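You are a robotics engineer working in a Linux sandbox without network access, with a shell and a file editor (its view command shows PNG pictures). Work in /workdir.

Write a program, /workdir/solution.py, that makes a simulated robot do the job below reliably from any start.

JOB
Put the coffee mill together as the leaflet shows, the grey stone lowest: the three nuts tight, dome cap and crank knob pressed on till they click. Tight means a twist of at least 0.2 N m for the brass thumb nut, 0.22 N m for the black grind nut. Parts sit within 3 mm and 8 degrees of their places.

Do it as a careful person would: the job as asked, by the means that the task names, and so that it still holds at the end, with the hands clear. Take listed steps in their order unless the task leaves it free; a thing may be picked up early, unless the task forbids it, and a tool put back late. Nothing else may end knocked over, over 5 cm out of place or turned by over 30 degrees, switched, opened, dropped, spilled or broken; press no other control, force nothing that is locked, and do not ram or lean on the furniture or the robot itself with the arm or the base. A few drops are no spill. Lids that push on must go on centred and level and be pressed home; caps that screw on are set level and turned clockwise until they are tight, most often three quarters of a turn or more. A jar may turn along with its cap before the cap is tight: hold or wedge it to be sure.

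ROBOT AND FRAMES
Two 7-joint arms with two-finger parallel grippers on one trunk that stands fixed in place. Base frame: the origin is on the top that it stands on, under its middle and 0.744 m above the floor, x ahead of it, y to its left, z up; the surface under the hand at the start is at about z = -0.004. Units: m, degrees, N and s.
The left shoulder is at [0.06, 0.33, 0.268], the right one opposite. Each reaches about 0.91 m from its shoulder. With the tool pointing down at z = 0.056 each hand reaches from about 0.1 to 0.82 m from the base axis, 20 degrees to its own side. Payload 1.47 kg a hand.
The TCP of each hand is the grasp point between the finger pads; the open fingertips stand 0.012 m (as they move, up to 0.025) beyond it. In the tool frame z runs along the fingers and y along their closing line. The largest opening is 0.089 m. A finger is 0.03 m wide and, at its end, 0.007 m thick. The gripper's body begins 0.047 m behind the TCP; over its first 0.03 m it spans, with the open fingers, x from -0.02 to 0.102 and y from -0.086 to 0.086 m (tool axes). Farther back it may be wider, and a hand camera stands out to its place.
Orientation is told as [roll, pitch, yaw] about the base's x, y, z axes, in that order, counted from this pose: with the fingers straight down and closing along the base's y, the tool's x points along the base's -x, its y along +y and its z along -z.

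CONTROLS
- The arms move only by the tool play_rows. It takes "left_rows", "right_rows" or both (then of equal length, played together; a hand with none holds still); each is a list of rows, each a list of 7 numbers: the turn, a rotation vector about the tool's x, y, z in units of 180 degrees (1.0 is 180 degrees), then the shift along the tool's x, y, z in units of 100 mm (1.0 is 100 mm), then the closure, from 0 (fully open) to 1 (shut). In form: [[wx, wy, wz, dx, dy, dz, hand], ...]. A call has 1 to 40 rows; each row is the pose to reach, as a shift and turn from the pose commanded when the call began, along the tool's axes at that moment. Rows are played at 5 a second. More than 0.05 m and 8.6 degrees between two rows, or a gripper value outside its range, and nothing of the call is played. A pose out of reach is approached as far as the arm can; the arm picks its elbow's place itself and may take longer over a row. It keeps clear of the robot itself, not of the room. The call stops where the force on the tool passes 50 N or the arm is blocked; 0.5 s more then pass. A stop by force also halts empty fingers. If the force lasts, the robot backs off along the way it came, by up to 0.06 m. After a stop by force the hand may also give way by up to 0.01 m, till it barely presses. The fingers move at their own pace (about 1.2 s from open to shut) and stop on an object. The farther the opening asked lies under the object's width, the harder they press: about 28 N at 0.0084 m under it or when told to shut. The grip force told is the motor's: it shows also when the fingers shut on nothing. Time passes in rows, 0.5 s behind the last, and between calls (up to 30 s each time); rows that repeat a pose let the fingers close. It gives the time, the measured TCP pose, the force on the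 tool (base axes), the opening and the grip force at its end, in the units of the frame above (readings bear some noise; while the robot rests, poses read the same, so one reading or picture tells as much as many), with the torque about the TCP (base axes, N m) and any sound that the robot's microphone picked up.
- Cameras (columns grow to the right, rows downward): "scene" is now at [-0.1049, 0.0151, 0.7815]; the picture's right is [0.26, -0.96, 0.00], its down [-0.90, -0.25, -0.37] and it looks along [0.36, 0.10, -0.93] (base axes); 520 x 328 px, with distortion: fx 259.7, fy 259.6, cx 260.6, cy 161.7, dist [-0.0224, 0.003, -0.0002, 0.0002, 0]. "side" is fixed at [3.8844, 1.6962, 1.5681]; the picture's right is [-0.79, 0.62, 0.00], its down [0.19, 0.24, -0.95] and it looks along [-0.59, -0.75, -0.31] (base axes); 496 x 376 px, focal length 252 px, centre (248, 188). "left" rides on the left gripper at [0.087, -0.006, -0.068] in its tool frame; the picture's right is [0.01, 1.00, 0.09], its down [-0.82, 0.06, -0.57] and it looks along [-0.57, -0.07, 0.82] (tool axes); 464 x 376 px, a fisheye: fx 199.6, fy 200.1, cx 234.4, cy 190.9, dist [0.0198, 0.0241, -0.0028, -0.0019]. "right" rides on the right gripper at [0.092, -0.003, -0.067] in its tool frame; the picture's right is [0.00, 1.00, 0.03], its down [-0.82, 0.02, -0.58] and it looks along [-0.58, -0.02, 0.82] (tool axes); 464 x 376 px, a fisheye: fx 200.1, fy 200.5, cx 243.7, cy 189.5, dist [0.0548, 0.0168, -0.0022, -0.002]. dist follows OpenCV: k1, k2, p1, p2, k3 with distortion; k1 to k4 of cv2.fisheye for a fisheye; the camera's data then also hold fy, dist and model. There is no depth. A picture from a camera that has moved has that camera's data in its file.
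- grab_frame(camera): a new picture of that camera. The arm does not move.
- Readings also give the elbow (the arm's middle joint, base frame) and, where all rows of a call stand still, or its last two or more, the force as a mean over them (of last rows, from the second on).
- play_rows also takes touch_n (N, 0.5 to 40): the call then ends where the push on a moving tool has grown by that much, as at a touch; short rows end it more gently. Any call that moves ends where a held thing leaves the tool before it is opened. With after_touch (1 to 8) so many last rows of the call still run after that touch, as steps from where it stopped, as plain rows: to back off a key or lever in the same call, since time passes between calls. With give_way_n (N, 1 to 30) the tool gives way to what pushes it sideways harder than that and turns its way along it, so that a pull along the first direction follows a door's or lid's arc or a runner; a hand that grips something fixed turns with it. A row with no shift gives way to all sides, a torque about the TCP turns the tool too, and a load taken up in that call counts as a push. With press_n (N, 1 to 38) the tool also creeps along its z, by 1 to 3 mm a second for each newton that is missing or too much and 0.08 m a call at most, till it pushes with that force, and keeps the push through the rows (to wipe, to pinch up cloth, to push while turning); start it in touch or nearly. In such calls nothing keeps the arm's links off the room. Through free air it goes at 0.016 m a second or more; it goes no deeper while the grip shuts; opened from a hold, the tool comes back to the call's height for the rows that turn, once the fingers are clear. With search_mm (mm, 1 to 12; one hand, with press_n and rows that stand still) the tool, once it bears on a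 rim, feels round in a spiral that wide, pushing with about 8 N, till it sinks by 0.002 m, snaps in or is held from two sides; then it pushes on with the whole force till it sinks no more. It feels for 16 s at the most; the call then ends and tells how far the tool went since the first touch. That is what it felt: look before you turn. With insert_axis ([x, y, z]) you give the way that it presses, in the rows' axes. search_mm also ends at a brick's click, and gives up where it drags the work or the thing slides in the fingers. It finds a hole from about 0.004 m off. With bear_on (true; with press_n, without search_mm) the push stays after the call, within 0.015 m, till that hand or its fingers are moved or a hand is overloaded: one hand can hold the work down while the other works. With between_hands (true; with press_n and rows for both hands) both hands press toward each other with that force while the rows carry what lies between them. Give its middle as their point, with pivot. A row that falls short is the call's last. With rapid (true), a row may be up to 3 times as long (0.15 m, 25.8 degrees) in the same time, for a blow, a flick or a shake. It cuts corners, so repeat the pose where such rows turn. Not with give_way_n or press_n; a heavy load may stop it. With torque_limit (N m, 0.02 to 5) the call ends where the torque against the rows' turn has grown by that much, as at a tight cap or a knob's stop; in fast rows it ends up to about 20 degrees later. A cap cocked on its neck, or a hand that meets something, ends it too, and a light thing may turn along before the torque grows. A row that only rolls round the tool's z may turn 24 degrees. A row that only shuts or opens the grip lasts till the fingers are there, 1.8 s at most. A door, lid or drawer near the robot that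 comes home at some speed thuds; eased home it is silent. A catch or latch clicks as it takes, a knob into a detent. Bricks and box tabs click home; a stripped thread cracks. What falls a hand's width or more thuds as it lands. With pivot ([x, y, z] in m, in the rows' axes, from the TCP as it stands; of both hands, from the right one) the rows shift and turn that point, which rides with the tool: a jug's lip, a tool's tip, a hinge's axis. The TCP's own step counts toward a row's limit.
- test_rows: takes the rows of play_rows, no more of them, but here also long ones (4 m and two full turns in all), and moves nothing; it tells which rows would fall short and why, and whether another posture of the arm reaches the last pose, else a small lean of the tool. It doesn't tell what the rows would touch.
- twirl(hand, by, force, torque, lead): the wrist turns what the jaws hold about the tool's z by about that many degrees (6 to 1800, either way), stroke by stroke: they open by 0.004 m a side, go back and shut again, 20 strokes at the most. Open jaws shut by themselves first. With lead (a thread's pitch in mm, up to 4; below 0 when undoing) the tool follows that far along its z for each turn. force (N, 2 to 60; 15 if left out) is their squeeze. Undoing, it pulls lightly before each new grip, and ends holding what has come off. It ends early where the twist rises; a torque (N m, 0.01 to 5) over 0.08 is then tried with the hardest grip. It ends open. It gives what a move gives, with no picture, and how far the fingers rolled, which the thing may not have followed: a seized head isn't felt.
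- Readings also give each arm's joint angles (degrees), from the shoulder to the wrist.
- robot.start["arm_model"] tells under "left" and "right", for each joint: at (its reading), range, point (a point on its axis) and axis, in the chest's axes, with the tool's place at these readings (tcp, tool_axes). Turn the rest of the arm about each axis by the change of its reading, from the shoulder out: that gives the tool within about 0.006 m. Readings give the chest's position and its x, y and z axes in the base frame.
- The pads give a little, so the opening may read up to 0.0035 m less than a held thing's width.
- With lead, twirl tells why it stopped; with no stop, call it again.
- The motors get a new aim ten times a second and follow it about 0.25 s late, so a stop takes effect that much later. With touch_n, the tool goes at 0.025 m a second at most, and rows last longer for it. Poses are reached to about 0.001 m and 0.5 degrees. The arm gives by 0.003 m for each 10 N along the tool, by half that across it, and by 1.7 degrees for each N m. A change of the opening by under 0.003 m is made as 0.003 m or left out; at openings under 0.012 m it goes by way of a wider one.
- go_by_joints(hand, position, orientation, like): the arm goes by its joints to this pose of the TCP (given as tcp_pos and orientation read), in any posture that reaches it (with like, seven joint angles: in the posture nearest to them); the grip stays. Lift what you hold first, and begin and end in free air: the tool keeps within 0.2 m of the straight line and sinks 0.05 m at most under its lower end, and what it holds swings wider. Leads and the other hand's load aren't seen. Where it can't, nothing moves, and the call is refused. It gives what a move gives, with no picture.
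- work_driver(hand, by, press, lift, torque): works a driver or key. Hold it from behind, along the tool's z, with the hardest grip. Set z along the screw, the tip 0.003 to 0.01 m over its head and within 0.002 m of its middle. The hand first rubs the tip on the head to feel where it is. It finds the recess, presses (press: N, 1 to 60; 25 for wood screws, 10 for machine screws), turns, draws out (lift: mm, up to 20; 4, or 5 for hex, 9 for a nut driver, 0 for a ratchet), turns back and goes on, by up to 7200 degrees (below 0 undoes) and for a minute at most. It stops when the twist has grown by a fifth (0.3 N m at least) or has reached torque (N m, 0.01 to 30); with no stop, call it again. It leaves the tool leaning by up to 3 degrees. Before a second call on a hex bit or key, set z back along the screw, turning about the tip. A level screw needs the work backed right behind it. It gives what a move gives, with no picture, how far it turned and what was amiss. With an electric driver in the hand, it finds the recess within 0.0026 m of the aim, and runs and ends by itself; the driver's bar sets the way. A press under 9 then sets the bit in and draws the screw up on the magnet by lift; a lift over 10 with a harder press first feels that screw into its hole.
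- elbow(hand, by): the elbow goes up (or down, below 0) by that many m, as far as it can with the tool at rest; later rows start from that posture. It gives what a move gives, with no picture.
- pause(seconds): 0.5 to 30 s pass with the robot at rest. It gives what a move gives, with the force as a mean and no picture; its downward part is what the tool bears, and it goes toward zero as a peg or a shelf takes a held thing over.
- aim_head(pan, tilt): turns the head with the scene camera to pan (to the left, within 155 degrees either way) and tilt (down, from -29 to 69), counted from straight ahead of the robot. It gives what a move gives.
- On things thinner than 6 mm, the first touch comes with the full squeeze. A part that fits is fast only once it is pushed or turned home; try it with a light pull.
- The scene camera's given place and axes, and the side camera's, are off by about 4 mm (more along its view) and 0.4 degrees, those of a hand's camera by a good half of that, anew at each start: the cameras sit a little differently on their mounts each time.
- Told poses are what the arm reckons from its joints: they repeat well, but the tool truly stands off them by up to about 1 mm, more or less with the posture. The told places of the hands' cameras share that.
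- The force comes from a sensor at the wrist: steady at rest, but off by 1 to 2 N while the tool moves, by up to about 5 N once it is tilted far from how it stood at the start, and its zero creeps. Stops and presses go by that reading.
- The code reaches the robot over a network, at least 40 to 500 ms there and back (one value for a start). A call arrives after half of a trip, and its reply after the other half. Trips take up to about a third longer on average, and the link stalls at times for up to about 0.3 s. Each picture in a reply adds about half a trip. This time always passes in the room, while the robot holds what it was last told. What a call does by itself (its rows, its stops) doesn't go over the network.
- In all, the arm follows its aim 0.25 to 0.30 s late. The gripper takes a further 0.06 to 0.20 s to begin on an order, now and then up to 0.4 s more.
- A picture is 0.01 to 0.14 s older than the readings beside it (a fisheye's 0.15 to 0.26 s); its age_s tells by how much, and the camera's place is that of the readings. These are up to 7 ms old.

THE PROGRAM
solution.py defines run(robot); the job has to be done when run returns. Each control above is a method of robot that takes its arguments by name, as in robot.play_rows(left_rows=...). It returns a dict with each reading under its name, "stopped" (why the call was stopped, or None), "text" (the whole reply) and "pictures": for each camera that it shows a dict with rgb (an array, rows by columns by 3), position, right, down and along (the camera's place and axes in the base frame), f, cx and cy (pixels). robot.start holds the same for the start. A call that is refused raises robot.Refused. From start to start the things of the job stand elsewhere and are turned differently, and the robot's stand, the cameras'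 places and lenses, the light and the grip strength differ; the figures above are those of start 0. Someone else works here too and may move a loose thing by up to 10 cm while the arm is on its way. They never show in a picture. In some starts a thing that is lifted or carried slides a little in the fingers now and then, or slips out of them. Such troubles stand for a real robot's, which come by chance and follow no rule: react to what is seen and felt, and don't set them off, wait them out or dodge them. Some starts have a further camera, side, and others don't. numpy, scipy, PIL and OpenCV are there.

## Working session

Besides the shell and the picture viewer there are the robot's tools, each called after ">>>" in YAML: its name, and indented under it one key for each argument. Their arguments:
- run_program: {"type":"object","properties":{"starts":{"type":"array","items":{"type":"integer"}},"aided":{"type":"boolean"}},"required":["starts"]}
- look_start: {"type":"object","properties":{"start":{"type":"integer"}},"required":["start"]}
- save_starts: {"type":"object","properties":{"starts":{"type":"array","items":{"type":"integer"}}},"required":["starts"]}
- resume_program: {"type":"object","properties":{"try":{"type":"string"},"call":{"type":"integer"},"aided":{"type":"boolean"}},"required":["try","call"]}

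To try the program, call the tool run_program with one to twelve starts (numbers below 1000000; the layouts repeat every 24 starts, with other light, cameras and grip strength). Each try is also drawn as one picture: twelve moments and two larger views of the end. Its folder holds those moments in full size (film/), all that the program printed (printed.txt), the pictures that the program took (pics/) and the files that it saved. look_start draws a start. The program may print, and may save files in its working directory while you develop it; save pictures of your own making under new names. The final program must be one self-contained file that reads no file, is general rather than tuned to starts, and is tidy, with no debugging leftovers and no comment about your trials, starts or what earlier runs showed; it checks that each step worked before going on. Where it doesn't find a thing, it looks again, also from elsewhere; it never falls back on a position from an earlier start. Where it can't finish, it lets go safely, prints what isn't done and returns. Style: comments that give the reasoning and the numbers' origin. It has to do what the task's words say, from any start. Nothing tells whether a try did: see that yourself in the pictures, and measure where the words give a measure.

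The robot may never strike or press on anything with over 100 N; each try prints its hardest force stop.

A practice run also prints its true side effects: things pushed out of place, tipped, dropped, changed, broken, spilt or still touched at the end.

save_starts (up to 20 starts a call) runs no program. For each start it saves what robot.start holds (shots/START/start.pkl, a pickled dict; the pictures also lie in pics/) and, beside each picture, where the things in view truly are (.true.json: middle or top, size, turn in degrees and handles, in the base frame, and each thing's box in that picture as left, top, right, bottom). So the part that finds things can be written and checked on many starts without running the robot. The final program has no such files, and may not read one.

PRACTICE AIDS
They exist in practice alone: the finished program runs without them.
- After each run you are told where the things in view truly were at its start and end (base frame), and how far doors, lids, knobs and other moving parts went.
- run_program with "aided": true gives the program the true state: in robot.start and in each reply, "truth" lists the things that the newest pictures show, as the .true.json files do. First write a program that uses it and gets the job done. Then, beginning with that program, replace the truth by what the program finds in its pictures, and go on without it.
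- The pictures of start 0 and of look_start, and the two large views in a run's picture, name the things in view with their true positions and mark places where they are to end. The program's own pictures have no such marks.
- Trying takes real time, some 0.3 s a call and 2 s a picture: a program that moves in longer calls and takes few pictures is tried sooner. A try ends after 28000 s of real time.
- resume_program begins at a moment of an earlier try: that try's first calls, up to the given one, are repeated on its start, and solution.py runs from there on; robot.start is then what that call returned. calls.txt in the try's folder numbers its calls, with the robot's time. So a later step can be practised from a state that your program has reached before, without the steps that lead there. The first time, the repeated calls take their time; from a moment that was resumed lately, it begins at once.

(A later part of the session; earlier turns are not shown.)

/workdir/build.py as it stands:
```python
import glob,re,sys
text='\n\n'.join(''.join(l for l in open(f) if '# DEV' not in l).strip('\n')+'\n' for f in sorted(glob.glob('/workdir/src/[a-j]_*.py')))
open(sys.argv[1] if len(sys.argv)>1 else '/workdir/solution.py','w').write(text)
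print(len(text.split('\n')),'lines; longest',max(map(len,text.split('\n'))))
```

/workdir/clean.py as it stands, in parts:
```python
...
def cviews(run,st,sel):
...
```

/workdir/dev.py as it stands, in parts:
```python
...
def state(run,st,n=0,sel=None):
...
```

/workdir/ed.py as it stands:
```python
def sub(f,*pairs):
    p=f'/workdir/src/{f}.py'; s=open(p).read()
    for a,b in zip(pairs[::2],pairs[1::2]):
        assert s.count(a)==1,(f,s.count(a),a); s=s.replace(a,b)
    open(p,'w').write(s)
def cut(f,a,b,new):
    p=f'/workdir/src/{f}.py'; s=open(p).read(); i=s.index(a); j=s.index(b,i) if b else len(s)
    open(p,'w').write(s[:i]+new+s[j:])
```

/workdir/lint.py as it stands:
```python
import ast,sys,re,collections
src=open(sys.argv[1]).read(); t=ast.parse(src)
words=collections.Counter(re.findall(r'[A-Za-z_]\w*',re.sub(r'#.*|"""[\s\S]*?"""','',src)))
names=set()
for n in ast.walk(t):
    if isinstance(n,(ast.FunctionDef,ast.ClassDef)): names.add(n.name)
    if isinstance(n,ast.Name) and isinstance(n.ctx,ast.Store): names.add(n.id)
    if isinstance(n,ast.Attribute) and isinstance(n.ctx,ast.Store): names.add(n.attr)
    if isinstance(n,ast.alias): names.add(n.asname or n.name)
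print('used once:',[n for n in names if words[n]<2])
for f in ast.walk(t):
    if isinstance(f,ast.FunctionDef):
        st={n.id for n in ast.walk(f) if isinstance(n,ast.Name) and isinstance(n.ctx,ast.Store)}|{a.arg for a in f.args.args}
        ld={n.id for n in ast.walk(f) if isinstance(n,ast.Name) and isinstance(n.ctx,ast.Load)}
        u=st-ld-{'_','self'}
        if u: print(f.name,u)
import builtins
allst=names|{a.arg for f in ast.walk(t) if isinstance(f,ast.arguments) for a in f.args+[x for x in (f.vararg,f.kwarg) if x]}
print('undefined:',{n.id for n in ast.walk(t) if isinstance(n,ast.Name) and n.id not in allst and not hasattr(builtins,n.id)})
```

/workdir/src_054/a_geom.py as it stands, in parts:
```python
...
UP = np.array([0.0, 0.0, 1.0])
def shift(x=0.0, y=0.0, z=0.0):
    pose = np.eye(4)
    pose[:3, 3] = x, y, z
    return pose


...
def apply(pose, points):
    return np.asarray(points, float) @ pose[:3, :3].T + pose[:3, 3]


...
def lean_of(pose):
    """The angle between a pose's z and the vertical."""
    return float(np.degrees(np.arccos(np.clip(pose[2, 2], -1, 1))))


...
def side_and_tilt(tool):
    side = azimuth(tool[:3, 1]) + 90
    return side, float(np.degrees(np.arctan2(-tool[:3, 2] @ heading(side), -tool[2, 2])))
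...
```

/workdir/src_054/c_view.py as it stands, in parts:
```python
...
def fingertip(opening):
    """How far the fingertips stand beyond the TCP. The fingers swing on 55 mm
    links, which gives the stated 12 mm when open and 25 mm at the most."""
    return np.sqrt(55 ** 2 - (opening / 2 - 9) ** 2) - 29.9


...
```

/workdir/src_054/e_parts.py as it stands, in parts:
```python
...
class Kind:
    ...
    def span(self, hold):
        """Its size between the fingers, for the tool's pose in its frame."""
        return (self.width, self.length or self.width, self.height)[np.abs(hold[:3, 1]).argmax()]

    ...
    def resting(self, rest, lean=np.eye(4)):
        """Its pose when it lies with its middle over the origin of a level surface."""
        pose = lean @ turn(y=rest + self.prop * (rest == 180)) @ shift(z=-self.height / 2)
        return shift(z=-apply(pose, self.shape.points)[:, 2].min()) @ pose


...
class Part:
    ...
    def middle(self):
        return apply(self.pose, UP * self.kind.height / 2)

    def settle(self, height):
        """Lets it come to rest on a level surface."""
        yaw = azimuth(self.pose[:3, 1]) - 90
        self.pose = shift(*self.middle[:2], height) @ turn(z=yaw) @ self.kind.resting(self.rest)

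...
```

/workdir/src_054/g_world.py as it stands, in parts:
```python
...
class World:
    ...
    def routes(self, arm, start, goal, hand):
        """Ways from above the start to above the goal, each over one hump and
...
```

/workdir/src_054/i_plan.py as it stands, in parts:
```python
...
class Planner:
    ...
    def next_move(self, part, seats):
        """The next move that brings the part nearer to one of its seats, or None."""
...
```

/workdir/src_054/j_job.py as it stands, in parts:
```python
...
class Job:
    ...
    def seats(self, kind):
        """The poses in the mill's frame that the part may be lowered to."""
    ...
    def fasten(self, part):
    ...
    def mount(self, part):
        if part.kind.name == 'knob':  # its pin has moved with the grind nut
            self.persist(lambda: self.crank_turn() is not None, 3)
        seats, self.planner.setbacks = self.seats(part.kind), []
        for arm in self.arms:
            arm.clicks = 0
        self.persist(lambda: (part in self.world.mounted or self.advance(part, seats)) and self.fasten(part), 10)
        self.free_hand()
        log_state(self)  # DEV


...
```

View /workdir/v/a.png

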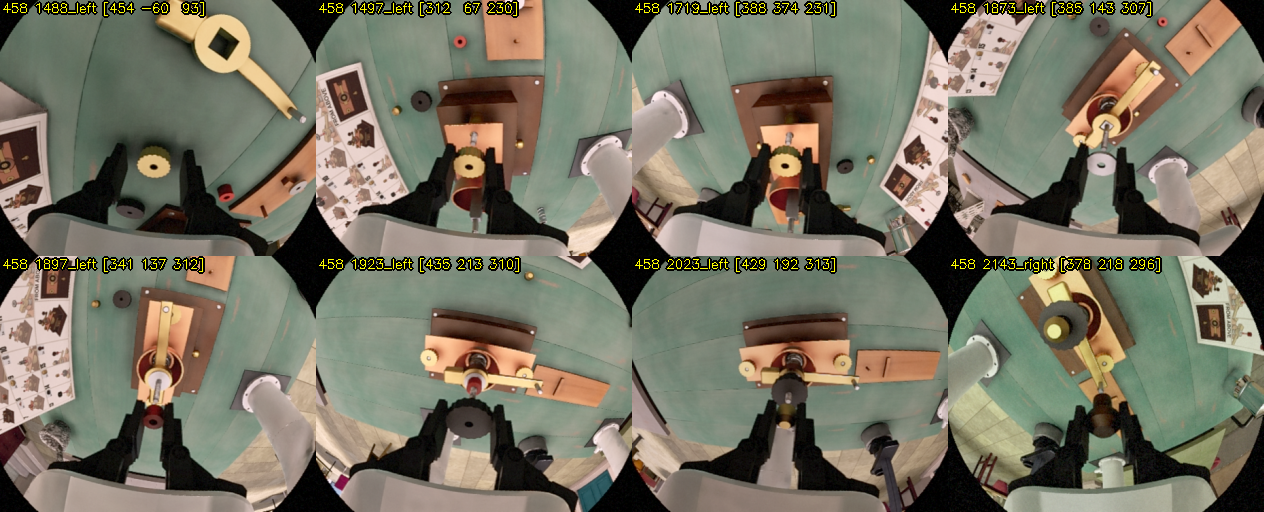

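```bash
cd /workdir; grep -v "# DEV" src/i_plan.py | sed -n 1,215p; sed -n 70,108p src/e_parts.py; grep -n -A8 "^def fingertip" src/*.py | cut -c1-160
```

```text
# ----------------------------------------------------------------------------
# Choosing how to take a part and where to take it
# ----------------------------------------------------------------------------

HOVER = 55.0  # the hand looks at a part from this far above its grasp
LIFT = 30.0  # a part is carried off from this height, and brought to it
DRAWER_OUT, DRAWER_IN = 86.0, 50.0  # from home: where it is lowered, and where the fingers have to let go


@dataclass(eq=False)
class Grasp:
    arm: Arm
    hold: np.ndarray  # the tool's pose in the part's frame, once the fingers have squared the part up
    tool: np.ndarray = None  # where the fingers shut, in the base frame
    opening: float = 0  # on the way down to there
    cost: float = 0


@dataclass
class Plan:
    part: Part
    grasp: Grasp
    goal: np.ndarray  # the part's pose afterwards, in the mill's frame
    mounts: bool  # or is it only set down on the table?


def holding(kind, rest, side, tilt, height, offset=0):
    """The tool's pose in the frame of a resting part, the fingertips' edge across its axis at that height on it."""
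    pose, sine = kind.resting(rest), np.sin(np.radians(abs(tilt)))
    anchor = apply(pose, UP * height)
    # Tilted, a corner of the 30 mm wide fingers is lowest; it has to keep 1.5 mm off the ground.
    room = anchor[2] - 1.5 if height > 0 else 2
    aside = np.clip(15 - room / max(sine, 0.01), 0, 13) if tilt else 0
    # The fingers have to reach past the middle of a part that lies on its round side.
    deeper = np.clip(room - (15 - aside) * sine, 0, 4) if rest % 180 else 0
    if kind.name == 'drawer' and side % 180:
        anchor[1] -= kind.length / 7.5  # its knob moves its centre of gravity to the front
    elif kind.name == 'drawer':
        deeper = -14  # at its ends, the fingers stop short of the knob
    hold = inverse(pose) @ tool_pose(anchor + heading(side) * offset, side, tilt)
    return hold @ shift(-np.sign(tilt) * aside, 0, deeper - fingertip(kind.span(hold)))


def laden_hand(kind, hold):
    return np.r_[empty_hand(kind.span(hold)), apply(inverse(hold), kind.shape.edge[::2])]


class Planner:
    # What it costs to come closer to something than each of MARGINS.
    CRAMP = np.array([0, 0, 5, 2, 0.8, 0.4])
    SHIFT_TILTS = (0, 15, -15, 25, -25, 35, -35, -45, -55)  # beyond 35 the camera meets the table

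    def __init__(self, world, arms, way_to):
        self.world, self.arms, self.way_to = world, arms, way_to
        self.strains = {}
        self.setbacks = []  # (arm, tool pose) where a plan has failed

    def strain(self, arm, tool, width, opening, least=2):
        """How awkward it is to grip or let go at the pose; infinite where the arm does
        not get there from above or keeps less than the least margin from other things."""
        key = arm, (tool.round(2) + 0.0).tobytes(), round(opening), least
        if key not in self.strains:
            self.strains[key] = np.inf
            if arm.reaches(tool) and arm.reaches(shift(z=HOVER) @ tool):
                hits = self.world.hits(self.world.arm_points(arm, tool, empty_hand(opening)))
                # The map is too coarse for the spindle between fingers less than 16 mm apart.
                if not hits[MARGINS.index(least)] and not self.world.hits(apply(tool, empty_hand(max(width, 16))))[0]:
                    (_, distance, _, twist, _), elbow = arm.polar(tool), arm.posture(tool)[0][3]
                    # From about 170 mm, the robot may find the wrist too near the other arm's shoulder.
                    apart = norm((apply(tool, -UP * arm.HAND) - arm.shoulder * [1, -1, 1])[:2])
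                    self.strains[key] = (self.CRAMP @ ((hits > 0) + hits / 100) + (190 / apart) ** 6
                                         + (twist / 160) ** 4 + ((distance - 450) / 250) ** 2 + (45 / elbow) ** 6)
        return self.strains[key]

    def redraw(self, without):
        self.world.redraw(without)
        self.strains = {}

    def distrust(self, arm, tool):
        """Poses like those that have failed cost more, and in the end they are barred."""
        cost = sum(3 + 6 * (norm(rotation_vector(inverse(failed) @ tool)) < 40) for other, failed in self.setbacks
                   if other is arm and norm((failed - tool)[:3, 3]) < 30)
        return cost if cost < 12 else np.inf

    def grasps(self, part, tilts, least, skew=0, offset=0):
        """The ways to take a part as it lies, the easiest first. The fingers
        may come down turned from it by a skew, and beside its middle by an offset."""
        kind, rest, found = part.kind, part.rest, []
        # The fingers barely span the drawer's length, so an upright one is taken that way only as a last resort.
        sides = (0, 90, 180, 270) if rest % 180 or kind.length and (rest or not least) else kind.sides
        for side, tilt in itertools.product(sides, tilts):
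            endwise = rest % 180 and side % 180
            heights = [max(kind.hold, min(0.55 * kind.height, 10) if tilt else 0.3)]
            if endwise or rest == 180 or rest and kind.length:
                heights = [kind.height / 2]
            elif kind.hold < 0:  # fingertips can only reach below a part that lies on the board's rib
                heights.append(kind.hold)
            for height, arm, spare in itertools.product(heights, self.arms, (20, 10)):
                hold = holding(kind, rest, side, tilt, height, offset)
                opening = min(kind.span(hold) + spare, FULL_OPENING)
                tool = turn_about(apply(part.pose @ hold, UP * fingertip(opening)), skew) @ part.pose @ hold
                cost = self.strain(arm, tool, kind.span(hold), opening, least) + self.distrust(arm, tool)
                if cost < np.inf and kind.shape.distance(
                        apply(inverse(part.pose) @ tool, empty_hand(opening)[::2])).min() > 1.5:
                    cost += (2 * (spare < 20) + 10 * bool(endwise) + 20 * (kind.hold < 0 < height)
                             + abs(skew) / 10 + abs(offset) / 4 + abs(tilt - tilts[0]) / 20
                             + norm(rotation_vector(inverse(arm.aim) @ tool)) / 150)
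                    found.append(Grasp(arm, hold, tool, opening, cost))
        return sorted(found, key=lambda grasp: grasp.cost)

    def options(self, part, grasps, goals, mounts):
        """The plans that join one of the grasps with one of the goals, the easiest first."""
        found, steepest = [], 58 if part.kind.name == 'crank' else 50  # on its end, it keeps the camera off the table
        for grasp, goal in itertools.product(grasps, goals):
            width = part.kind.span(grasp.hold)
            # Set down with tilted fingers, a part may have to fall the last 3 mm.
            tool = shift(z=part.kind.short if mounts else 3) @ self.world.mill @ goal @ grasp.hold
            if abs(tool[2, 1]) < 0.1 and -60 < side_and_tilt(tool)[1] < steepest:
                cost = (grasp.cost + self.distrust(grasp.arm, tool)
                        + self.strain(grasp.arm, tool, width, width + 10, 2 if mounts else 10))
                if mounts and part.kind.name == 'drawer':
                    slide = self.world.mill[:3, 1] * (DRAWER_OUT - DRAWER_IN) * self.world.scale
                    cost += self.strain(grasp.arm, shift(*slide) @ tool, width, width + 10)
                found.append((cost, Plan(part, grasp, goal, mounts)))
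        return [plan for cost, plan in sorted(found, key=first_item) if cost < np.inf]

    def first_workable(self, plans, refused):
        """The first plan that the robot agrees to; `refused` gathers the tool poses that it does not."""
        for plan in plans:
            grasp, goal = plan.grasp, self.world.mill @ plan.goal
            ends = ((grasp.tool, empty_hand(grasp.opening)),
                    (goal @ grasp.hold, laden_hand(plan.part.kind, grasp.hold)))
            if len(refused) < 60 and not any(arm is grasp.arm and np.allclose(tool, other, atol=0.05)
                                             for tool, _ in ends for arm, other in refused):
                barred = next((tool for tool, hand in ends if not self.way_to(grasp.arm, tool, hand)), None)
                (start, _), (end, laden) = ends
                if barred is None and any(self.world.routes(grasp.arm, *shift(z=LIFT) @ [start, end], laden)):
                    return plan
                refused.append((grasp.arm, end if barred is None else barred))
        return None

    def onward(self, part, seats, least):
        """Takes an upright part to one of its seats, and turns any other a quarter turn nearer to upright."""
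        if part.rest:
            return self.to_table(part, (), least, max(rest for rest in part.kind.rests if rest < abs(part.rest)))
        return self.first_workable(self.options(part, self.grasps(part, part.kind.tilts, least), seats, True), [])

    def free_spots(self, part):
        """Places on the table with room all round, near the mill and handy for both arms."""
        world = self.world
        points = grid(z=world.table_z)
        free = world.table & (world.charts[0][cells(world.ground, points)] < world.table_z)
        free &= ~self.in_drawer_lane(points)
        score = (np.minimum(ndimage.distance_transform_edt(free) * COARSE, 130)
                 - 0.1 * norm(points - world.mill[:3, 3]) - 0.05 * norm(points - part.middle))
        # A part that slips may roll a good way, so it is kept from the table's edge and the robot's feet.
        score += 0.3 * (np.minimum(ndimage.distance_transform_edt(world.table) * COARSE, 220)
                        + np.minimum(points[..., 0], 200))
        for arm in self.arms:
            score -= 0.25 * np.maximum(np.abs(norm((points - arm.shoulder)[..., :2]) - 460) - 140, 0)
        for _ in range(8):
            spot = points[np.unravel_index(score.argmax(), score.shape)]
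            score[norm(points - spot) < 90] = -np.inf
            yield spot

    def goals_at(self, spot, kind, rest):
        poses = [shift(*spot) @ turn(z=yaw) @ kind.resting(rest) for yaw in range(0, 360, 15)]
        return [inverse(self.world.mill) @ pose for pose in poses
                if self.world.depth(apply(pose, kind.shape.edge), MARGINS.index(16)) < 0]

    def resting_place(self, part, arm, hold):
        """Where a part that is in the hand can be set down, or None."""
        for rest, spot in itertools.product(sorted(part.kind.rests, key=abs), self.free_spots(part)):
            goals = self.goals_at(spot, part.kind, rest)
            for plan in self.options(part, [Grasp(arm, hold)], goals, False)[:3]:
                if self.way_to(arm, self.world.mill @ plan.goal @ hold, laden_hand(part.kind, hold)):
                    return self.world.mill @ plan.goal
        return None

    def in_drawer_lane(self, points):
        """Whether the points are where the drawer, and the fingers beside it, still have to pass."""
        x, y, _ = np.moveaxis(apply(inverse(self.world.mill), points), -1, 0) / self.world.scale
        return (np.abs(x) < 60) & (y < FRONT) & (y > -175) & (not self.world.mounted)

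    def to_table(self, part, seats, least, rest=None, skew=0, offset=0):
        """Sets the part down elsewhere; if seats are given, then so that it can go onward from there."""
        world, kind = self.world, part.kind
        rest = part.rest if rest is None else rest
        grasps, refused = self.grasps(part, self.SHIFT_TILTS, least, skew, offset), []
        for spot in self.free_spots(part) if grasps else ():
            goals = self.goals_at(spot, kind, rest)
            # The hand tilts by 110 degrees at the most. A squat part tips on by itself from 10 degrees
            # short of a quarter turn, and the crank once it is stood on its end and leans 15 degrees over.
            if abs(part.rest - rest) >= 90 and kind.height < 3 * kind.width:
                turned = np.copysign(105 if part.rest - rest == 180 else 80, part.rest)
                goals += self.goals_at(spot, kind, part.rest - turned)
            for _ in range(6 if kind.period > 90 or rest else 1):
                plan = self.first_workable(self.options(part, grasps, goals, False), refused)
                if plan is None:
                    break
                if not seats or self.onward(Part(kind, world.mill @ plan.goal), seats, 2):
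                    return plan
                goals = [goal for goal in goals if goal[:3, 1] @ plan.goal[:3, 1] < 0.8]
        return None

    def make_room(self, part, seats, least):
        """Moves another part that lies where the hand has to go."""
        self.redraw(self.world.loose)
        plan = self.onward(part, seats, least) or self.to_table(part, seats, least)
        if plan is None:
            return None
        hand = np.r_[empty_hand(plan.grasp.opening), laden_hand(part.kind, plan.grasp.hold)]
        swept = np.vstack([apply(pose @ plan.grasp.hold, hand) for pose in (part.pose, self.world.mill @ plan.goal)])
        for other in self.world.loose:
                       hold=self.hold * factor, seat=self.seat * factor, length=self.length * factor)

    def span(self, hold):
        """Its size between the fingers, for the tool's pose in its frame."""
        return (self.width, self.length or self.width, self.height)[np.abs(hold[:3, 1]).argmax()]

    def period_at(self, rest):
        """On its side, a part with like ends looks the same after half a turn."""
        return self.period if rest % 180 == 0 else 360 if 180 in self.rests else 180

    def resting(self, rest, lean=np.eye(4)):
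        """Its pose when it lies with its middle over the origin of a level surface."""
        pose = lean @ turn(y=rest + self.prop * (rest == 180)) @ shift(z=-self.height / 2)
        return shift(z=-apply(pose, self.shape.points)[:, 2].min()) @ pose


@dataclass(eq=False)
class Part:
    kind: Kind
    pose: np.ndarray = None  # None while it is not known where the part lies
    guess: np.ndarray = None  # its likeliest pose, which the hand keeps clear of meanwhile
    last_seen: np.ndarray = None  # where to look for it first
    hard_to_see: bool = False  # it did not show from its grasp, but from other sides it was still there
    screwed: float = 0  # how far it has been turned on its thread

    @property
    def middle(self):
        return apply(self.pose, UP * self.kind.height / 2)

    def settle(self, height):
        """Lets it come to rest on a level surface."""
        yaw = azimuth(self.pose[:3, 1]) - 90
        self.pose = shift(*self.middle[:2], height) @ turn(z=yaw) @ self.kind.resting(self.rest)

    @property
    def rest(self):
        lean = np.copysign(lean_of(self.pose), -self.pose[2, 0])
        return min(self.kind.rests, key=lambda rest: (abs(abs(rest) - abs(lean)), abs(rest - lean)))

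src/c_view.py:26:def fingertip(opening):
src/c_view.py-27-    """How far the fingertips stand beyond the TCP. The fingers swing on 55 mm
src/c_view.py-28-    links, which gives the stated 12 mm when open and 25 mm at the most."""
src/c_view.py-29-    return np.sqrt(55 ** 2 - (opening / 2 - 9) ** 2) - 29.9
src/c_view.py-30-
src/c_view.py-31-
src/c_view.py-32-def gripper_solids(opening):
src/c_view.py-33-    """The palm and the fingers in the tool frame, measured with the other hand's camera."""
src/c_view.py-34-    finger = (np.r_[rectangle(-15, 15, 0, 7, 0), rectangle(-15, 15, 0, 13, -12),
```

```bash
cd /workdir; python - <<'E'
from ed import *
sub('i_plan',"""                heights = [kind.height / 2]
            elif kind.hold < 0:""","""                heights = [kind.height / 2]
                if rest == 180 and kind.name.endswith('nut'):  # its wide rim is lowest, and half way gets 3 mm of it
                    heights += [kind.height - 5.5, kind.height - 3.5]
            elif kind.hold < 0:""",
"""                             + abs(skew) / 10 + abs(offset) / 4 + abs(tilt - tilts[0]) / 20
""","""                             + 1.5 * (max(heights) - height) * (rest == 180)
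                             + abs(skew) / 10 + abs(offset) / 4 + abs(tilt - tilts[0]) / 20
""")
sub('j_job',"and self.fasten(part), 10)","and self.fasten(part), 12)")
E
diff -r src src_054 | grep -v pycache | head -30; ls -t *.py | head -14 | tr '\n' ' '; grep -l "next_move" *.py | head; cat clean.py | head -50
```

```text
diff -r src/i_plan.py src_054/i_plan.py
98,99d97
<                 if rest == 180 and kind.name.endswith('nut'):  # its wide rim is lowest, and half way gets 3 mm of it
<                     heights += [kind.height - 5.5, kind.height - 3.5]
110d107
<                              + 1.5 * (max(heights) - height) * (rest == 180)
diff -r src/j_job.py src_054/j_job.py
688c688
<         self.persist(lambda: (part in self.world.mounted or self.advance(part, seats)) and self.fasten(part), 12)
---
>         self.persist(lambda: (part in self.world.mounted or self.advance(part, seats)) and self.fasten(part), 10)
sol_054.py t50.py solution.py e1.py ex_flip.py t49.py t44.py t48.py t47.py t46.py t45.py clean.py t43.py pl2.py clean_038.py
ex_flip.py
sol_051.py
sol_054.py
solution.py
t4.py
t45.py
t49.py
t50.py
from t2 import *
from j_job import *
from t_post import FA
import glob,json
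FA.opening=88.8
def cviews(run,st,sel):
    F=sorted(glob.glob(f'runs/{run:03d}_start{st}/pics/*.png'),key=lambda f:int(f.split('/')[-1].split('_')[0]))
    arms={}
    for n,R in (('left',[0.3857,0.2563,0.3374]),('right',None)):
        a=arms[n]=FA(n); a.opening=88.8; a.cast=np.zeros(3)
        # told mount from first survey picture
        f=[f for f in F if n in f.split('/')[-1] and int(f.split('/')[-1].split('_')[0])>8][0]
        a.told_mount=inverse(a.from_polar(42*a.outward,500,340,0,-25))@camera_pose(json.load(open(f[:-3]+'json'))); a.mount=a.told_mount.copy()
        a.aim=a.from_polar(135*a.outward,400,420,0,0)
    V={}
    for i in sel:
        f=F[i]; j=json.load(open(f[:-3]+'json')); j['rgb']=cv2.imread(f)[...,::-1].copy(); V[i]=View(j,arms[f.split('_')[-1][:-4]])
    return V,arms
```

```bash
cd /workdir; cat t50.py; cat t49.py; ls runs/048_start410/*.pkl | tr '\n' ' '; grep -v "# DEV" src/i_plan.py | sed -n 218,270p
```

```text
from clean import *
V,arms=cviews(51,452,list(range(158,219))); _,_,w=state(45,380,9,[]); J=Job.__new__(Job); J.world=w
for a in arms.values(): a.mill=w.mill
c=next(p for p in w.loose if p.kind.name=='crank'); c.pose=c.guess=None; w.redraw(); k=c.kind
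t=time.time(); s,p=search([V[i] for i in (163,164,165)],w,k,(np.array([460,30,0]),200),(),True); print(round(s,2),Part(k,p).middle,round(time.time()-t),flush=True)
c.pose=shift(465,39,w.table_z)@turn(z=azimuth(p[:3,0])+180)@k.resting(180)
P=Planner(w,list(arms.values()),lambda a,g,h:next(w.routes(a,a.aim,g,h),None))
for _ in range(4):
    p=P.next_move(c,J.seats(k)); print(p.mounts,round(lean_of(p.goal)),flush=True)
    if p.mounts: break
    c.pose=w.mill@p.goal; c.settle(w.table_z)
from clean import *
w,arms=pickle.load(open('/tmp/w448.pkl','rb')); fresh(w); d=w.loose[0]
P=Planner(w,list(arms.values()),lambda a,g,h:next(w.routes(a,a.aim,g,h),None))
J=Job.__new__(Job); J.world=w
def show(p,t):
    print(None if p is None else (p.part.kind.name,p.grasp.arm.name,p.mounts,round(p.grasp.cost,1),p.grasp.arm.polar(p.grasp.tool).round(),p.grasp.arm.polar(P.world.mill@p.goal@p.grasp.hold).round(),round(lean_of(p.goal))),f'{time.time()-t:.0f}s',flush=True)
t=time.time(); show(P.next_move(d,J.seats(d.kind)),t)
runs/048_start410/state1.pkl runs/048_start410/state10.pkl runs/048_start410/state11.pkl runs/048_start410/state12.pkl runs/048_start410/state13.pkl runs/048_start410/state14.pkl runs/048_start410/state15.pkl runs/048_start410/state2.pkl runs/048_start410/state3.pkl runs/048_start410/state4.pkl runs/048_start410/state5.pkl runs/048_start410/state6.pkl runs/048_start410/state7.pkl runs/048_start410/state8.pkl runs/048_start410/state9.pkl runs/048_start410/views.pkl         for other in self.world.loose:
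            if (other is not part and other.pose is not None
                    and other.kind.shape.distance(apply(inverse(other.pose), swept)).min() < 12):
                plan = self.out_of_the_way(other)
                if plan:
                    return plan
        return None

    def out_of_the_way(self, part):
        self.redraw([part])
        return self.to_table(part, (), 6) or self.to_table(part, (), 2) or self.fish_out(part)

    def fish_out(self, part):
        """Takes a part from a cramped place by whatever hold there is."""
        self.world.take_off_map(part)
        self.redraw([part])
        skews = (0, 15, -15, 30, -30, 42, -42) if part.rest % 180 or len(part.kind.sides) <= 4 else (0,)
        for least, offset, skew in itertools.product((2, 0), (0, 10, -10), skews):
            plan = self.to_table(part, (), least, skew=skew, offset=offset)
            if plan:
                return plan
        return None

    def next_move(self, part, seats):
        """The next move that brings the part nearer to one of its seats, or None."""
        for other in self.world.loose:
            if other is not part and other.pose is not None and self.in_drawer_lane(
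                    apply(other.pose, other.kind.shape.edge)).any():
                return self.out_of_the_way(other)
        if self.world.askew(part):
            return self.out_of_the_way(part)
        for least in (6, 2):
            self.redraw([part])
            for way in (self.onward, self.to_table, self.make_room):
                plan = way(part, seats, least)
                if plan:
                    return plan
        return self.fish_out(part)
```

```bash
cd /workdir; nproc; cat > t51.py <<'E'
import sys
from clean import *
import i_plan
run,st,n,name,old=int(sys.argv[1]),int(sys.argv[2]),int(sys.argv[3]),sys.argv[4]+' nut',int(sys.argv[5])
if old: exec(open('src_054/i_plan.py').read(),i_plan.__dict__)
_,arms=cviews(54,458,[]); _,_,w=state(run,st,n,[]); J=Job.__new__(Job); J.world=w
for a in arms.values(): a.mill=w.mill
c=next(p for p in w.loose if p.kind.name==name); k=c.kind
c.pose=shift(*c.middle[:2],w.table_z)@k.resting(180)
P=i_plan.Planner(w,list(arms.values()),lambda a,g,h:next(w.routes(a,a.aim,g,h),None)); out=f'{st} {name} {"old" if old else "new"}:'
for _ in range(6):
    t=time.time(); p=P.next_move(c,J.seats(k))
    if p is None: out+=' NONE'; break
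    hold=p.grasp.hold; e=apply(hold,UP*fingertip(p.part.kind.span(hold))); x=hold[:3,0]; h=(e-x*(e[:2]@x[:2])/max(x[:2]@x[:2],1e-9))[2]
    out+=f' [{p.part.kind.name[:5]} {p.part.rest}>{"M" if p.mounts else round(lean_of(p.goal))} h{h:.1f} {side_and_tilt(p.grasp.tool)[1]:.0f}>{side_and_tilt(w.mill@p.goal@hold)[1]:.0f} {time.time()-t:.0f}s]'
    if p.mounts: break
    p.part.pose=w.mill@p.goal; p.part.settle(w.table_z)
print(out)
E
for a in "48 410 6 thumb" "49 416 6 thumb" "49 419 6 thumb" "49 420 7 thumb" "49 417 12 grind" "49 422 12 grind"; do for o in 0 1; do echo $a $o; done; done | OMP_NUM_THREADS=1 timeout 240 xargs -P 6 -L1 python t51.py 2>&1 | sort | cut -c1-260
```

```text
2
                                       ~~~^^^^^^^
                                       ~~~^^^^^^^
                                       ~~~^^^^^^^
                                       ~~~^^^^^^^
                                       ~~~^^^^^^^
                                       ~~~^^^^^^^
                                       ~~~^^^^^^^
                                       ~~~^^^^^^^
                                       ~~~^^^^^^^
                                       ~~~^^^^^^^
                                       ~~~^^^^^^^
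                                       ~~~^^^^^^^
                                  ~~~~~^^^^^^^^^^^^^^^^^^^^^
                                  ~~~~~^^^^^^^^^^^^^^^^^^^^^
                                  ~~~~~^^^^^^^^^^^^^^^^^^^^^
                                  ~~~~~^^^^^^^^^^^^^^^^^^^^^
                                  ~~~~~^^^^^^^^^^^^^^^^^^^^^
                                  ~~~~~^^^^^^^^^^^^^^^^^^^^^
                                  ~~~~~^^^^^^^^^^^^^^^^^^^^^
                                  ~~~~~^^^^^^^^^^^^^^^^^^^^^
                                  ~~~~~^^^^^^^^^^^^^^^^^^^^^
                                  ~~~~~^^^^^^^^^^^^^^^^^^^^^
                                  ~~~~~^^^^^^^^^^^^^^^^^^^^^
                                  ~~~~~^^^^^^^^^^^^^^^^^^^^^
                     ~~~~~~~~~~~^^^^^^^^^^^^^^
                     ~~~~~~~~~~~^^^^^^^^^^^^^^
                     ~~~~~~~~~~~^^^^^^^^^^^^^^
                     ~~~~~~~~~~~^^^^^^^^^^^^^^
                     ~~~~~~~~~~~^^^^^^^^^^^^^^
                     ~~~~~~~~~~~^^^^^^^^^^^^^^
                     ~~~~~~~~~~~^^^^^^^^^^^^^^
                     ~~~~~~~~~~~^^^^^^^^^^^^^^
                     ~~~~~~~~~~~^^^^^^^^^^^^^^
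                     ~~~~~~~~~~~^^^^^^^^^^^^^^
                     ~~~~~~~~~~~^^^^^^^^^^^^^^
                     ~~~~~~~~~~~^^^^^^^^^^^^^^
                     ~~~~~~~~~~~~^^^^^^^^^^^^^^^^^^^^^^^^^^
                     ~~~~~~~~~~~~^^^^^^^^^^^^^^^^^^^^^^^^^^
                     ~~~~~~~~~~~~^^^^^^^^^^^^^^^^^^^^^^^^^^
                     ~~~~~~~~~~~~^^^^^^^^^^^^^^^^^^^^^^^^^^
                     ~~~~~~~~~~~~^^^^^^^^^^^^^^^^^^^^^^^^^^
                     ~~~~~~~~~~~~^^^^^^^^^^^^^^^^^^^^^^^^^^
                     ~~~~~~~~~~~~^^^^^^^^^^^^^^^^^^^^^^^^^^
                     ~~~~~~~~~~~~^^^^^^^^^^^^^^^^^^^^^^^^^^
                     ~~~~~~~~~~~~^^^^^^^^^^^^^^^^^^^^^^^^^^
                     ~~~~~~~~~~~~^^^^^^^^^^^^^^^^^^^^^^^^^^
                     ~~~~~~~~~~~~^^^^^^^^^^^^^^^^^^^^^^^^^^
                     ~~~~~~~~~~~~^^^^^^^^^^^^^^^^^^^^^^^^^^
       ~~~~~~~~~~~~~~~~^^^^^^
       ~~~~~~~~~~~~~~~~^^^^^^
       ~~~~~~~~~~~~~~~~^^^^^^
       ~~~~~~~~~~~~~~~~^^^^^^
       ~~~~~~~~~~~~~~~~^^^^^^
       ~~~~~~~~~~~~~~~~^^^^^^
    cell = (AREA[1, 0] - AREA[0, 0]) / len(chart)
    cell = (AREA[1, 0] - AREA[0, 0]) / len(chart)
    cell = (AREA[1, 0] - AREA[0, 0]) / len(chart)
    cell = (AREA[1, 0] - AREA[0, 0]) / len(chart)
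    cell = (AREA[1, 0] - AREA[0, 0]) / len(chart)
    cell = (AREA[1, 0] - AREA[0, 0]) / len(chart)
    cell = (AREA[1, 0] - AREA[0, 0]) / len(chart)
    cell = (AREA[1, 0] - AREA[0, 0]) / len(chart)
    cell = (AREA[1, 0] - AREA[0, 0]) / len(chart)
    cell = (AREA[1, 0] - AREA[0, 0]) / len(chart)
    cell = (AREA[1, 0] - AREA[0, 0]) / len(chart)
    cell = (AREA[1, 0] - AREA[0, 0]) / len(chart)
    if self.world.askew(part):
    if self.world.askew(part):
    if self.world.askew(part):
    if self.world.askew(part):
    if self.world.askew(part):
    if self.world.askew(part):
    or np.abs(foot - self.support(part.middle + ring(2, 0))).min() > 3)
    or np.abs(foot - self.support(part.middle + ring(2, 0))).min() > 3)
    or np.abs(foot - self.support(part.middle + ring(2, 0))).min() > 3)
    or np.abs(foot - self.support(part.middle + ring(2, 0))).min() > 3)
    or np.abs(foot - self.support(part.middle + ring(2, 0))).min() > 3)
    or np.abs(foot - self.support(part.middle + ring(2, 0))).min() > 3)
    or np.abs(foot - self.support(part.middle + ring(2, 0))).min() > 3)
    or np.abs(foot - self.support(part.middle + ring(2, 0))).min() > 3)
    or np.abs(foot - self.support(part.middle + ring(2, 0))).min() > 3)
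    or np.abs(foot - self.support(part.middle + ring(2, 0))).min() > 3)
    or np.abs(foot - self.support(part.middle + ring(2, 0))).min() > 3)
    or np.abs(foot - self.support(part.middle + ring(2, 0))).min() > 3)
    return np.maximum(self.ground[cells(self.ground, points)], self.table_z)
    return np.maximum(self.ground[cells(self.ground, points)], self.table_z)
    return np.maximum(self.ground[cells(self.ground, points)], self.table_z)
    return np.maximum(self.ground[cells(self.ground, points)], self.table_z)
    return np.maximum(self.ground[cells(self.ground, points)], self.table_z)
    return np.maximum(self.ground[cells(self.ground, points)], self.table_z)
    return np.maximum(self.ground[cells(self.ground, points)], self.table_z)
    return np.maximum(self.ground[cells(self.ground, points)], self.table_z)
    return np.maximum(self.ground[cells(self.ground, points)], self.table_z)
    return np.maximum(self.ground[cells(self.ground, points)], self.table_z)
    return np.maximum(self.ground[cells(self.ground, points)], self.table_z)
    return np.maximum(self.ground[cells(self.ground, points)], self.table_z)
    t=time.time(); p=P.next_move(c,J.seats(k))
    t=time.time(); p=P.next_move(c,J.seats(k))
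    t=time.time(); p=P.next_move(c,J.seats(k))
    t=time.time(); p=P.next_move(c,J.seats(k))
    t=time.time(); p=P.next_move(c,J.seats(k))
    t=time.time(); p=P.next_move(c,J.seats(k))
    t=time.time(); p=P.next_move(c,J.seats(k))
    t=time.time(); p=P.next_move(c,J.seats(k))
    t=time.time(); p=P.next_move(c,J.seats(k))
    t=time.time(); p=P.next_move(c,J.seats(k))
    t=time.time(); p=P.next_move(c,J.seats(k))
    t=time.time(); p=P.next_move(c,J.seats(k))
  File "/workdir/src/f_scene.py", line 18, in cells
  File "/workdir/src/f_scene.py", line 18, in cells
  File "/workdir/src/f_scene.py", line 18, in cells
  File "/workdir/src/f_scene.py", line 18, in cells
  File "/workdir/src/f_scene.py", line 18, in cells
  File "/workdir/src/f_scene.py", line 18, in cells
  File "/workdir/src/f_scene.py", line 18, in cells
  File "/workdir/src/f_scene.py", line 18, in cells
  File "/workdir/src/f_scene.py", line 18, in cells
  File "/workdir/src/f_scene.py", line 18, in cells
  File "/workdir/src/f_scene.py", line 18, in cells
  File "/workdir/src/f_scene.py", line 18, in cells
  File "/workdir/src/g_world.py", line 167, in support
  File "/workdir/src/g_world.py", line 167, in support
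  File "/workdir/src/g_world.py", line 167, in support
  File "/workdir/src/g_world.py", line 167, in support
  File "/workdir/src/g_world.py", line 167, in support
  File "/workdir/src/g_world.py", line 167, in support
  File "/workdir/src/g_world.py", line 167, in support
  File "/workdir/src/g_world.py", line 167, in support
  File "/workdir/src/g_world.py", line 167, in support
  File "/workdir/src/g_world.py", line 167, in support
  File "/workdir/src/g_world.py", line 167, in support
  File "/workdir/src/g_world.py", line 167, in support
  File "/workdir/src/g_world.py", line 173, in askew
  File "/workdir/src/g_world.py", line 173, in askew
  File "/workdir/src/g_world.py", line 173, in askew
  File "/workdir/src/g_world.py", line 173, in askew
  File "/workdir/src/g_world.py", line 173, in askew
  File "/workdir/src/g_world.py", line 173, in askew
  File "/workdir/src/g_world.py", line 173, in askew
  File "/workdir/src/g_world.py", line 173, in askew
  File "/workdir/src/g_world.py", line 173, in askew
  File "/workdir/src/g_world.py", line 173, in askew
  File "/workdir/src/g_world.py", line 173, in askew
  File "/workdir/src/g_world.py", line 173, in askew
  File "/workdir/src/i_plan.py", line 248, in next_move
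  File "/workdir/src/i_plan.py", line 248, in next_move
  File "/workdir/src/i_plan.py", line 248, in next_move
  File "/workdir/src/i_plan.py", line 248, in next_move
  File "/workdir/src/i_plan.py", line 248, in next_move
  File "/workdir/src/i_plan.py", line 248, in next_move
  File "/workdir/t51.py", line 12, in <module>
  File "/workdir/t51.py", line 12, in <module>
  File "/workdir/t51.py", line 12, in <module>
  File "/workdir/t51.py", line 12, in <module>
  File "/workdir/t51.py", line 12, in <module>
  File "/workdir/t51.py", line 12, in <module>
  File "/workdir/t51.py", line 12, in <module>
  File "/workdir/t51.py", line 12, in <module>
  File "/workdir/t51.py", line 12, in <module>
  File "/workdir/t51.py", line 12, in <module>
  File "/workdir/t51.py", line 12, in <module>
  File "/workdir/t51.py", line 12, in <module>
  File "<string>", line 245, in next_move
  File "<string>", line 245, in next_move
  File "<string>", line 245, in next_move
  File "<string>", line 245, in next_move
  File "<string>", line 245, in next_move
  File "<string>", line 245, in next_move
Traceback (most recent call last):
Traceback (most recent call last):
Traceback (most recent call last):
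Traceback (most recent call last):
Traceback (most recent call last):
Traceback (most recent call last):
Traceback (most recent call last):
Traceback (most recent call last):
Traceback (most recent call last):
Traceback (most recent call last):
Traceback (most recent call last):
Traceback (most recent call last):
TypeError: object of type 'NoneType' has no len()
TypeError: object of type 'NoneType' has no len()
TypeError: object of type 'NoneType' has no len()
TypeError: object of type 'NoneType' has no len()
TypeError: object of type 'NoneType' has no len()
TypeError: object of type 'NoneType' has no len()
TypeError: object of type 'NoneType' has no len()
TypeError: object of type 'NoneType' has no len()
TypeError: object of type 'NoneType' has no len()
TypeError: object of type 'NoneType' has no len()
TypeError: object of type 'NoneType' has no len()
TypeError: object of type 'NoneType' has no len()
```

```bash
cd /workdir; sed -i 's/^c.pose=shift(\*c.middle\[:2\],w.table_z)@k.resting(180)/&; w.redraw()/' t51.py
for a in "48 410 6 thumb" "49 416 6 thumb" "49 419 6 thumb" "49 420 7 thumb" "49 417 12 grind" "49 422 12 grind"; do for o in 0 1; do echo $a $o; done; done | OMP_NUM_THREADS=1 timeout 240 xargs -P 3 -L1 python t51.py 2>&1 | sort -u | cut -c1-260 | head -20
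```

```text
410 thumb nut new: [thumb 180>180 h12.8 -15>-15 21s] [thumb 180>100 h12.8 -45>35 10s] [thumb 90>10 h3.5 35>-45 1s] [thumb 0>M h5.4 -0>0 1s]
410 thumb nut old: [thumb 180>180 h8.1 0>0 8s] [thumb 180>100 h8.1 25>-55 3s] [thumb 90>10 h3.5 35>-45 1s] [thumb 0>M h5.4 -0>-0 1s]
416 thumb nut new: [thumb 180>100 h10.1 35>-45 6s] [thumb 90>10 h4.1 35>-45 1s] [thumb 0>M h5.2 0>-0 1s]
416 thumb nut old: [thumb 180>100 h7.8 35>-45 2s] [thumb 90>10 h4.1 35>-45 1s] [thumb 0>M h5.2 0>-0 1s]
417 grind nut new: [grind 180>100 h9.0 35>-45 6s] [grind 90>90 h1.9 0>0 11s] [grind 90>10 h3.1 -55>25 1s] [grind 0>M h1.9 0>0 1s]
417 grind nut old: [grind 180>100 h6.2 -35>45 2s] [grind 90>90 h1.9 -0>-0 15s] [grind 90>10 h3.1 -55>25 1s] [grind 0>M h1.9 -0>-0 1s]
419 thumb nut new: [thumb 180>100 h12.4 -45>35 7s] [thumb 90>10 h3.8 35>-45 1s] [thumb 0>M h5.3 0>0 1s]
419 thumb nut old: [thumb 180>100 h7.9 -45>35 3s] [thumb 90>90 h5.3 -0>-0 4s] [thumb 90>10 h3.8 35>-45 1s] [thumb 0>M h5.3 -0>-0 1s]
420 thumb nut new: [thumb 180>180 h5.3 15>15 17s] [thumb 180>100 h12.4 -45>35 8s] [thumb 90>10 h3.8 35>-45 1s] [thumb 0>M h5.3 -0>-0 1s]
420 thumb nut old: [thumb 180>180 h5.3 15>15 6s] [thumb 180>100 h8.0 35>-45 3s] [thumb 90>10 h3.8 35>-45 1s] [thumb 0>M h5.3 -0>-0 1s]
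422 grind nut new: [grind 180>100 h10.5 35>-45 6s] [grind 90>10 h2.0 -45>35 1s] [grind 0>M h2.2 -0>-0 1s]
422 grind nut old: [grind 180>100 h7.0 35>-45 2s] [grind 90>10 h2.0 -45>35 1s] [grind 0>M h2.2 -0>-0 1s]
```

```bash
cd /workdir; python build.py; python lint.py solution.py | head; awk 'length>120' solution.py | wc -l; diff sol_054.py solution.py; python -c "import solution; print('ok')"; grep -c -E "DEV|log\(|truth" solution.py; cp solution.py sol_055.py; rm -rf src_055; cp -r src src_055
```

```text
2433 lines; longest 120
used once: []
undefined: {'trouble', 'refusal'}
0
1606a1607,1608
>                 if rest == 180 and kind.name.endswith('nut'):  # its wide rim is lowest, and half way gets 3 mm of it
>                     heights += [kind.height - 5.5, kind.height - 3.5]
1616a1619
>                              + 1.5 * (max(heights) - height) * (rest == 180)
2414c2417
<         self.persist(lambda: (part in self.world.mounted or self.advance(part, seats)) and self.fasten(part), 10)
---
>         self.persist(lambda: (part in self.world.mounted or self.advance(part, seats)) and self.fasten(part), 12)
ok
2
```

```bash
cd /workdir; grep -n -E "DEV|log\(|truth" solution.py | cut -c1-140
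```

```text
365:        logs = np.log(cv2.GaussianBlur(self.rgb.astype(np.float32), (0, 0), 0.7) + 10)
941:        grey = np.log(sample(view.rgb @ np.float32([0.6, 0.3, 0.1]), pixels) + 20)
```

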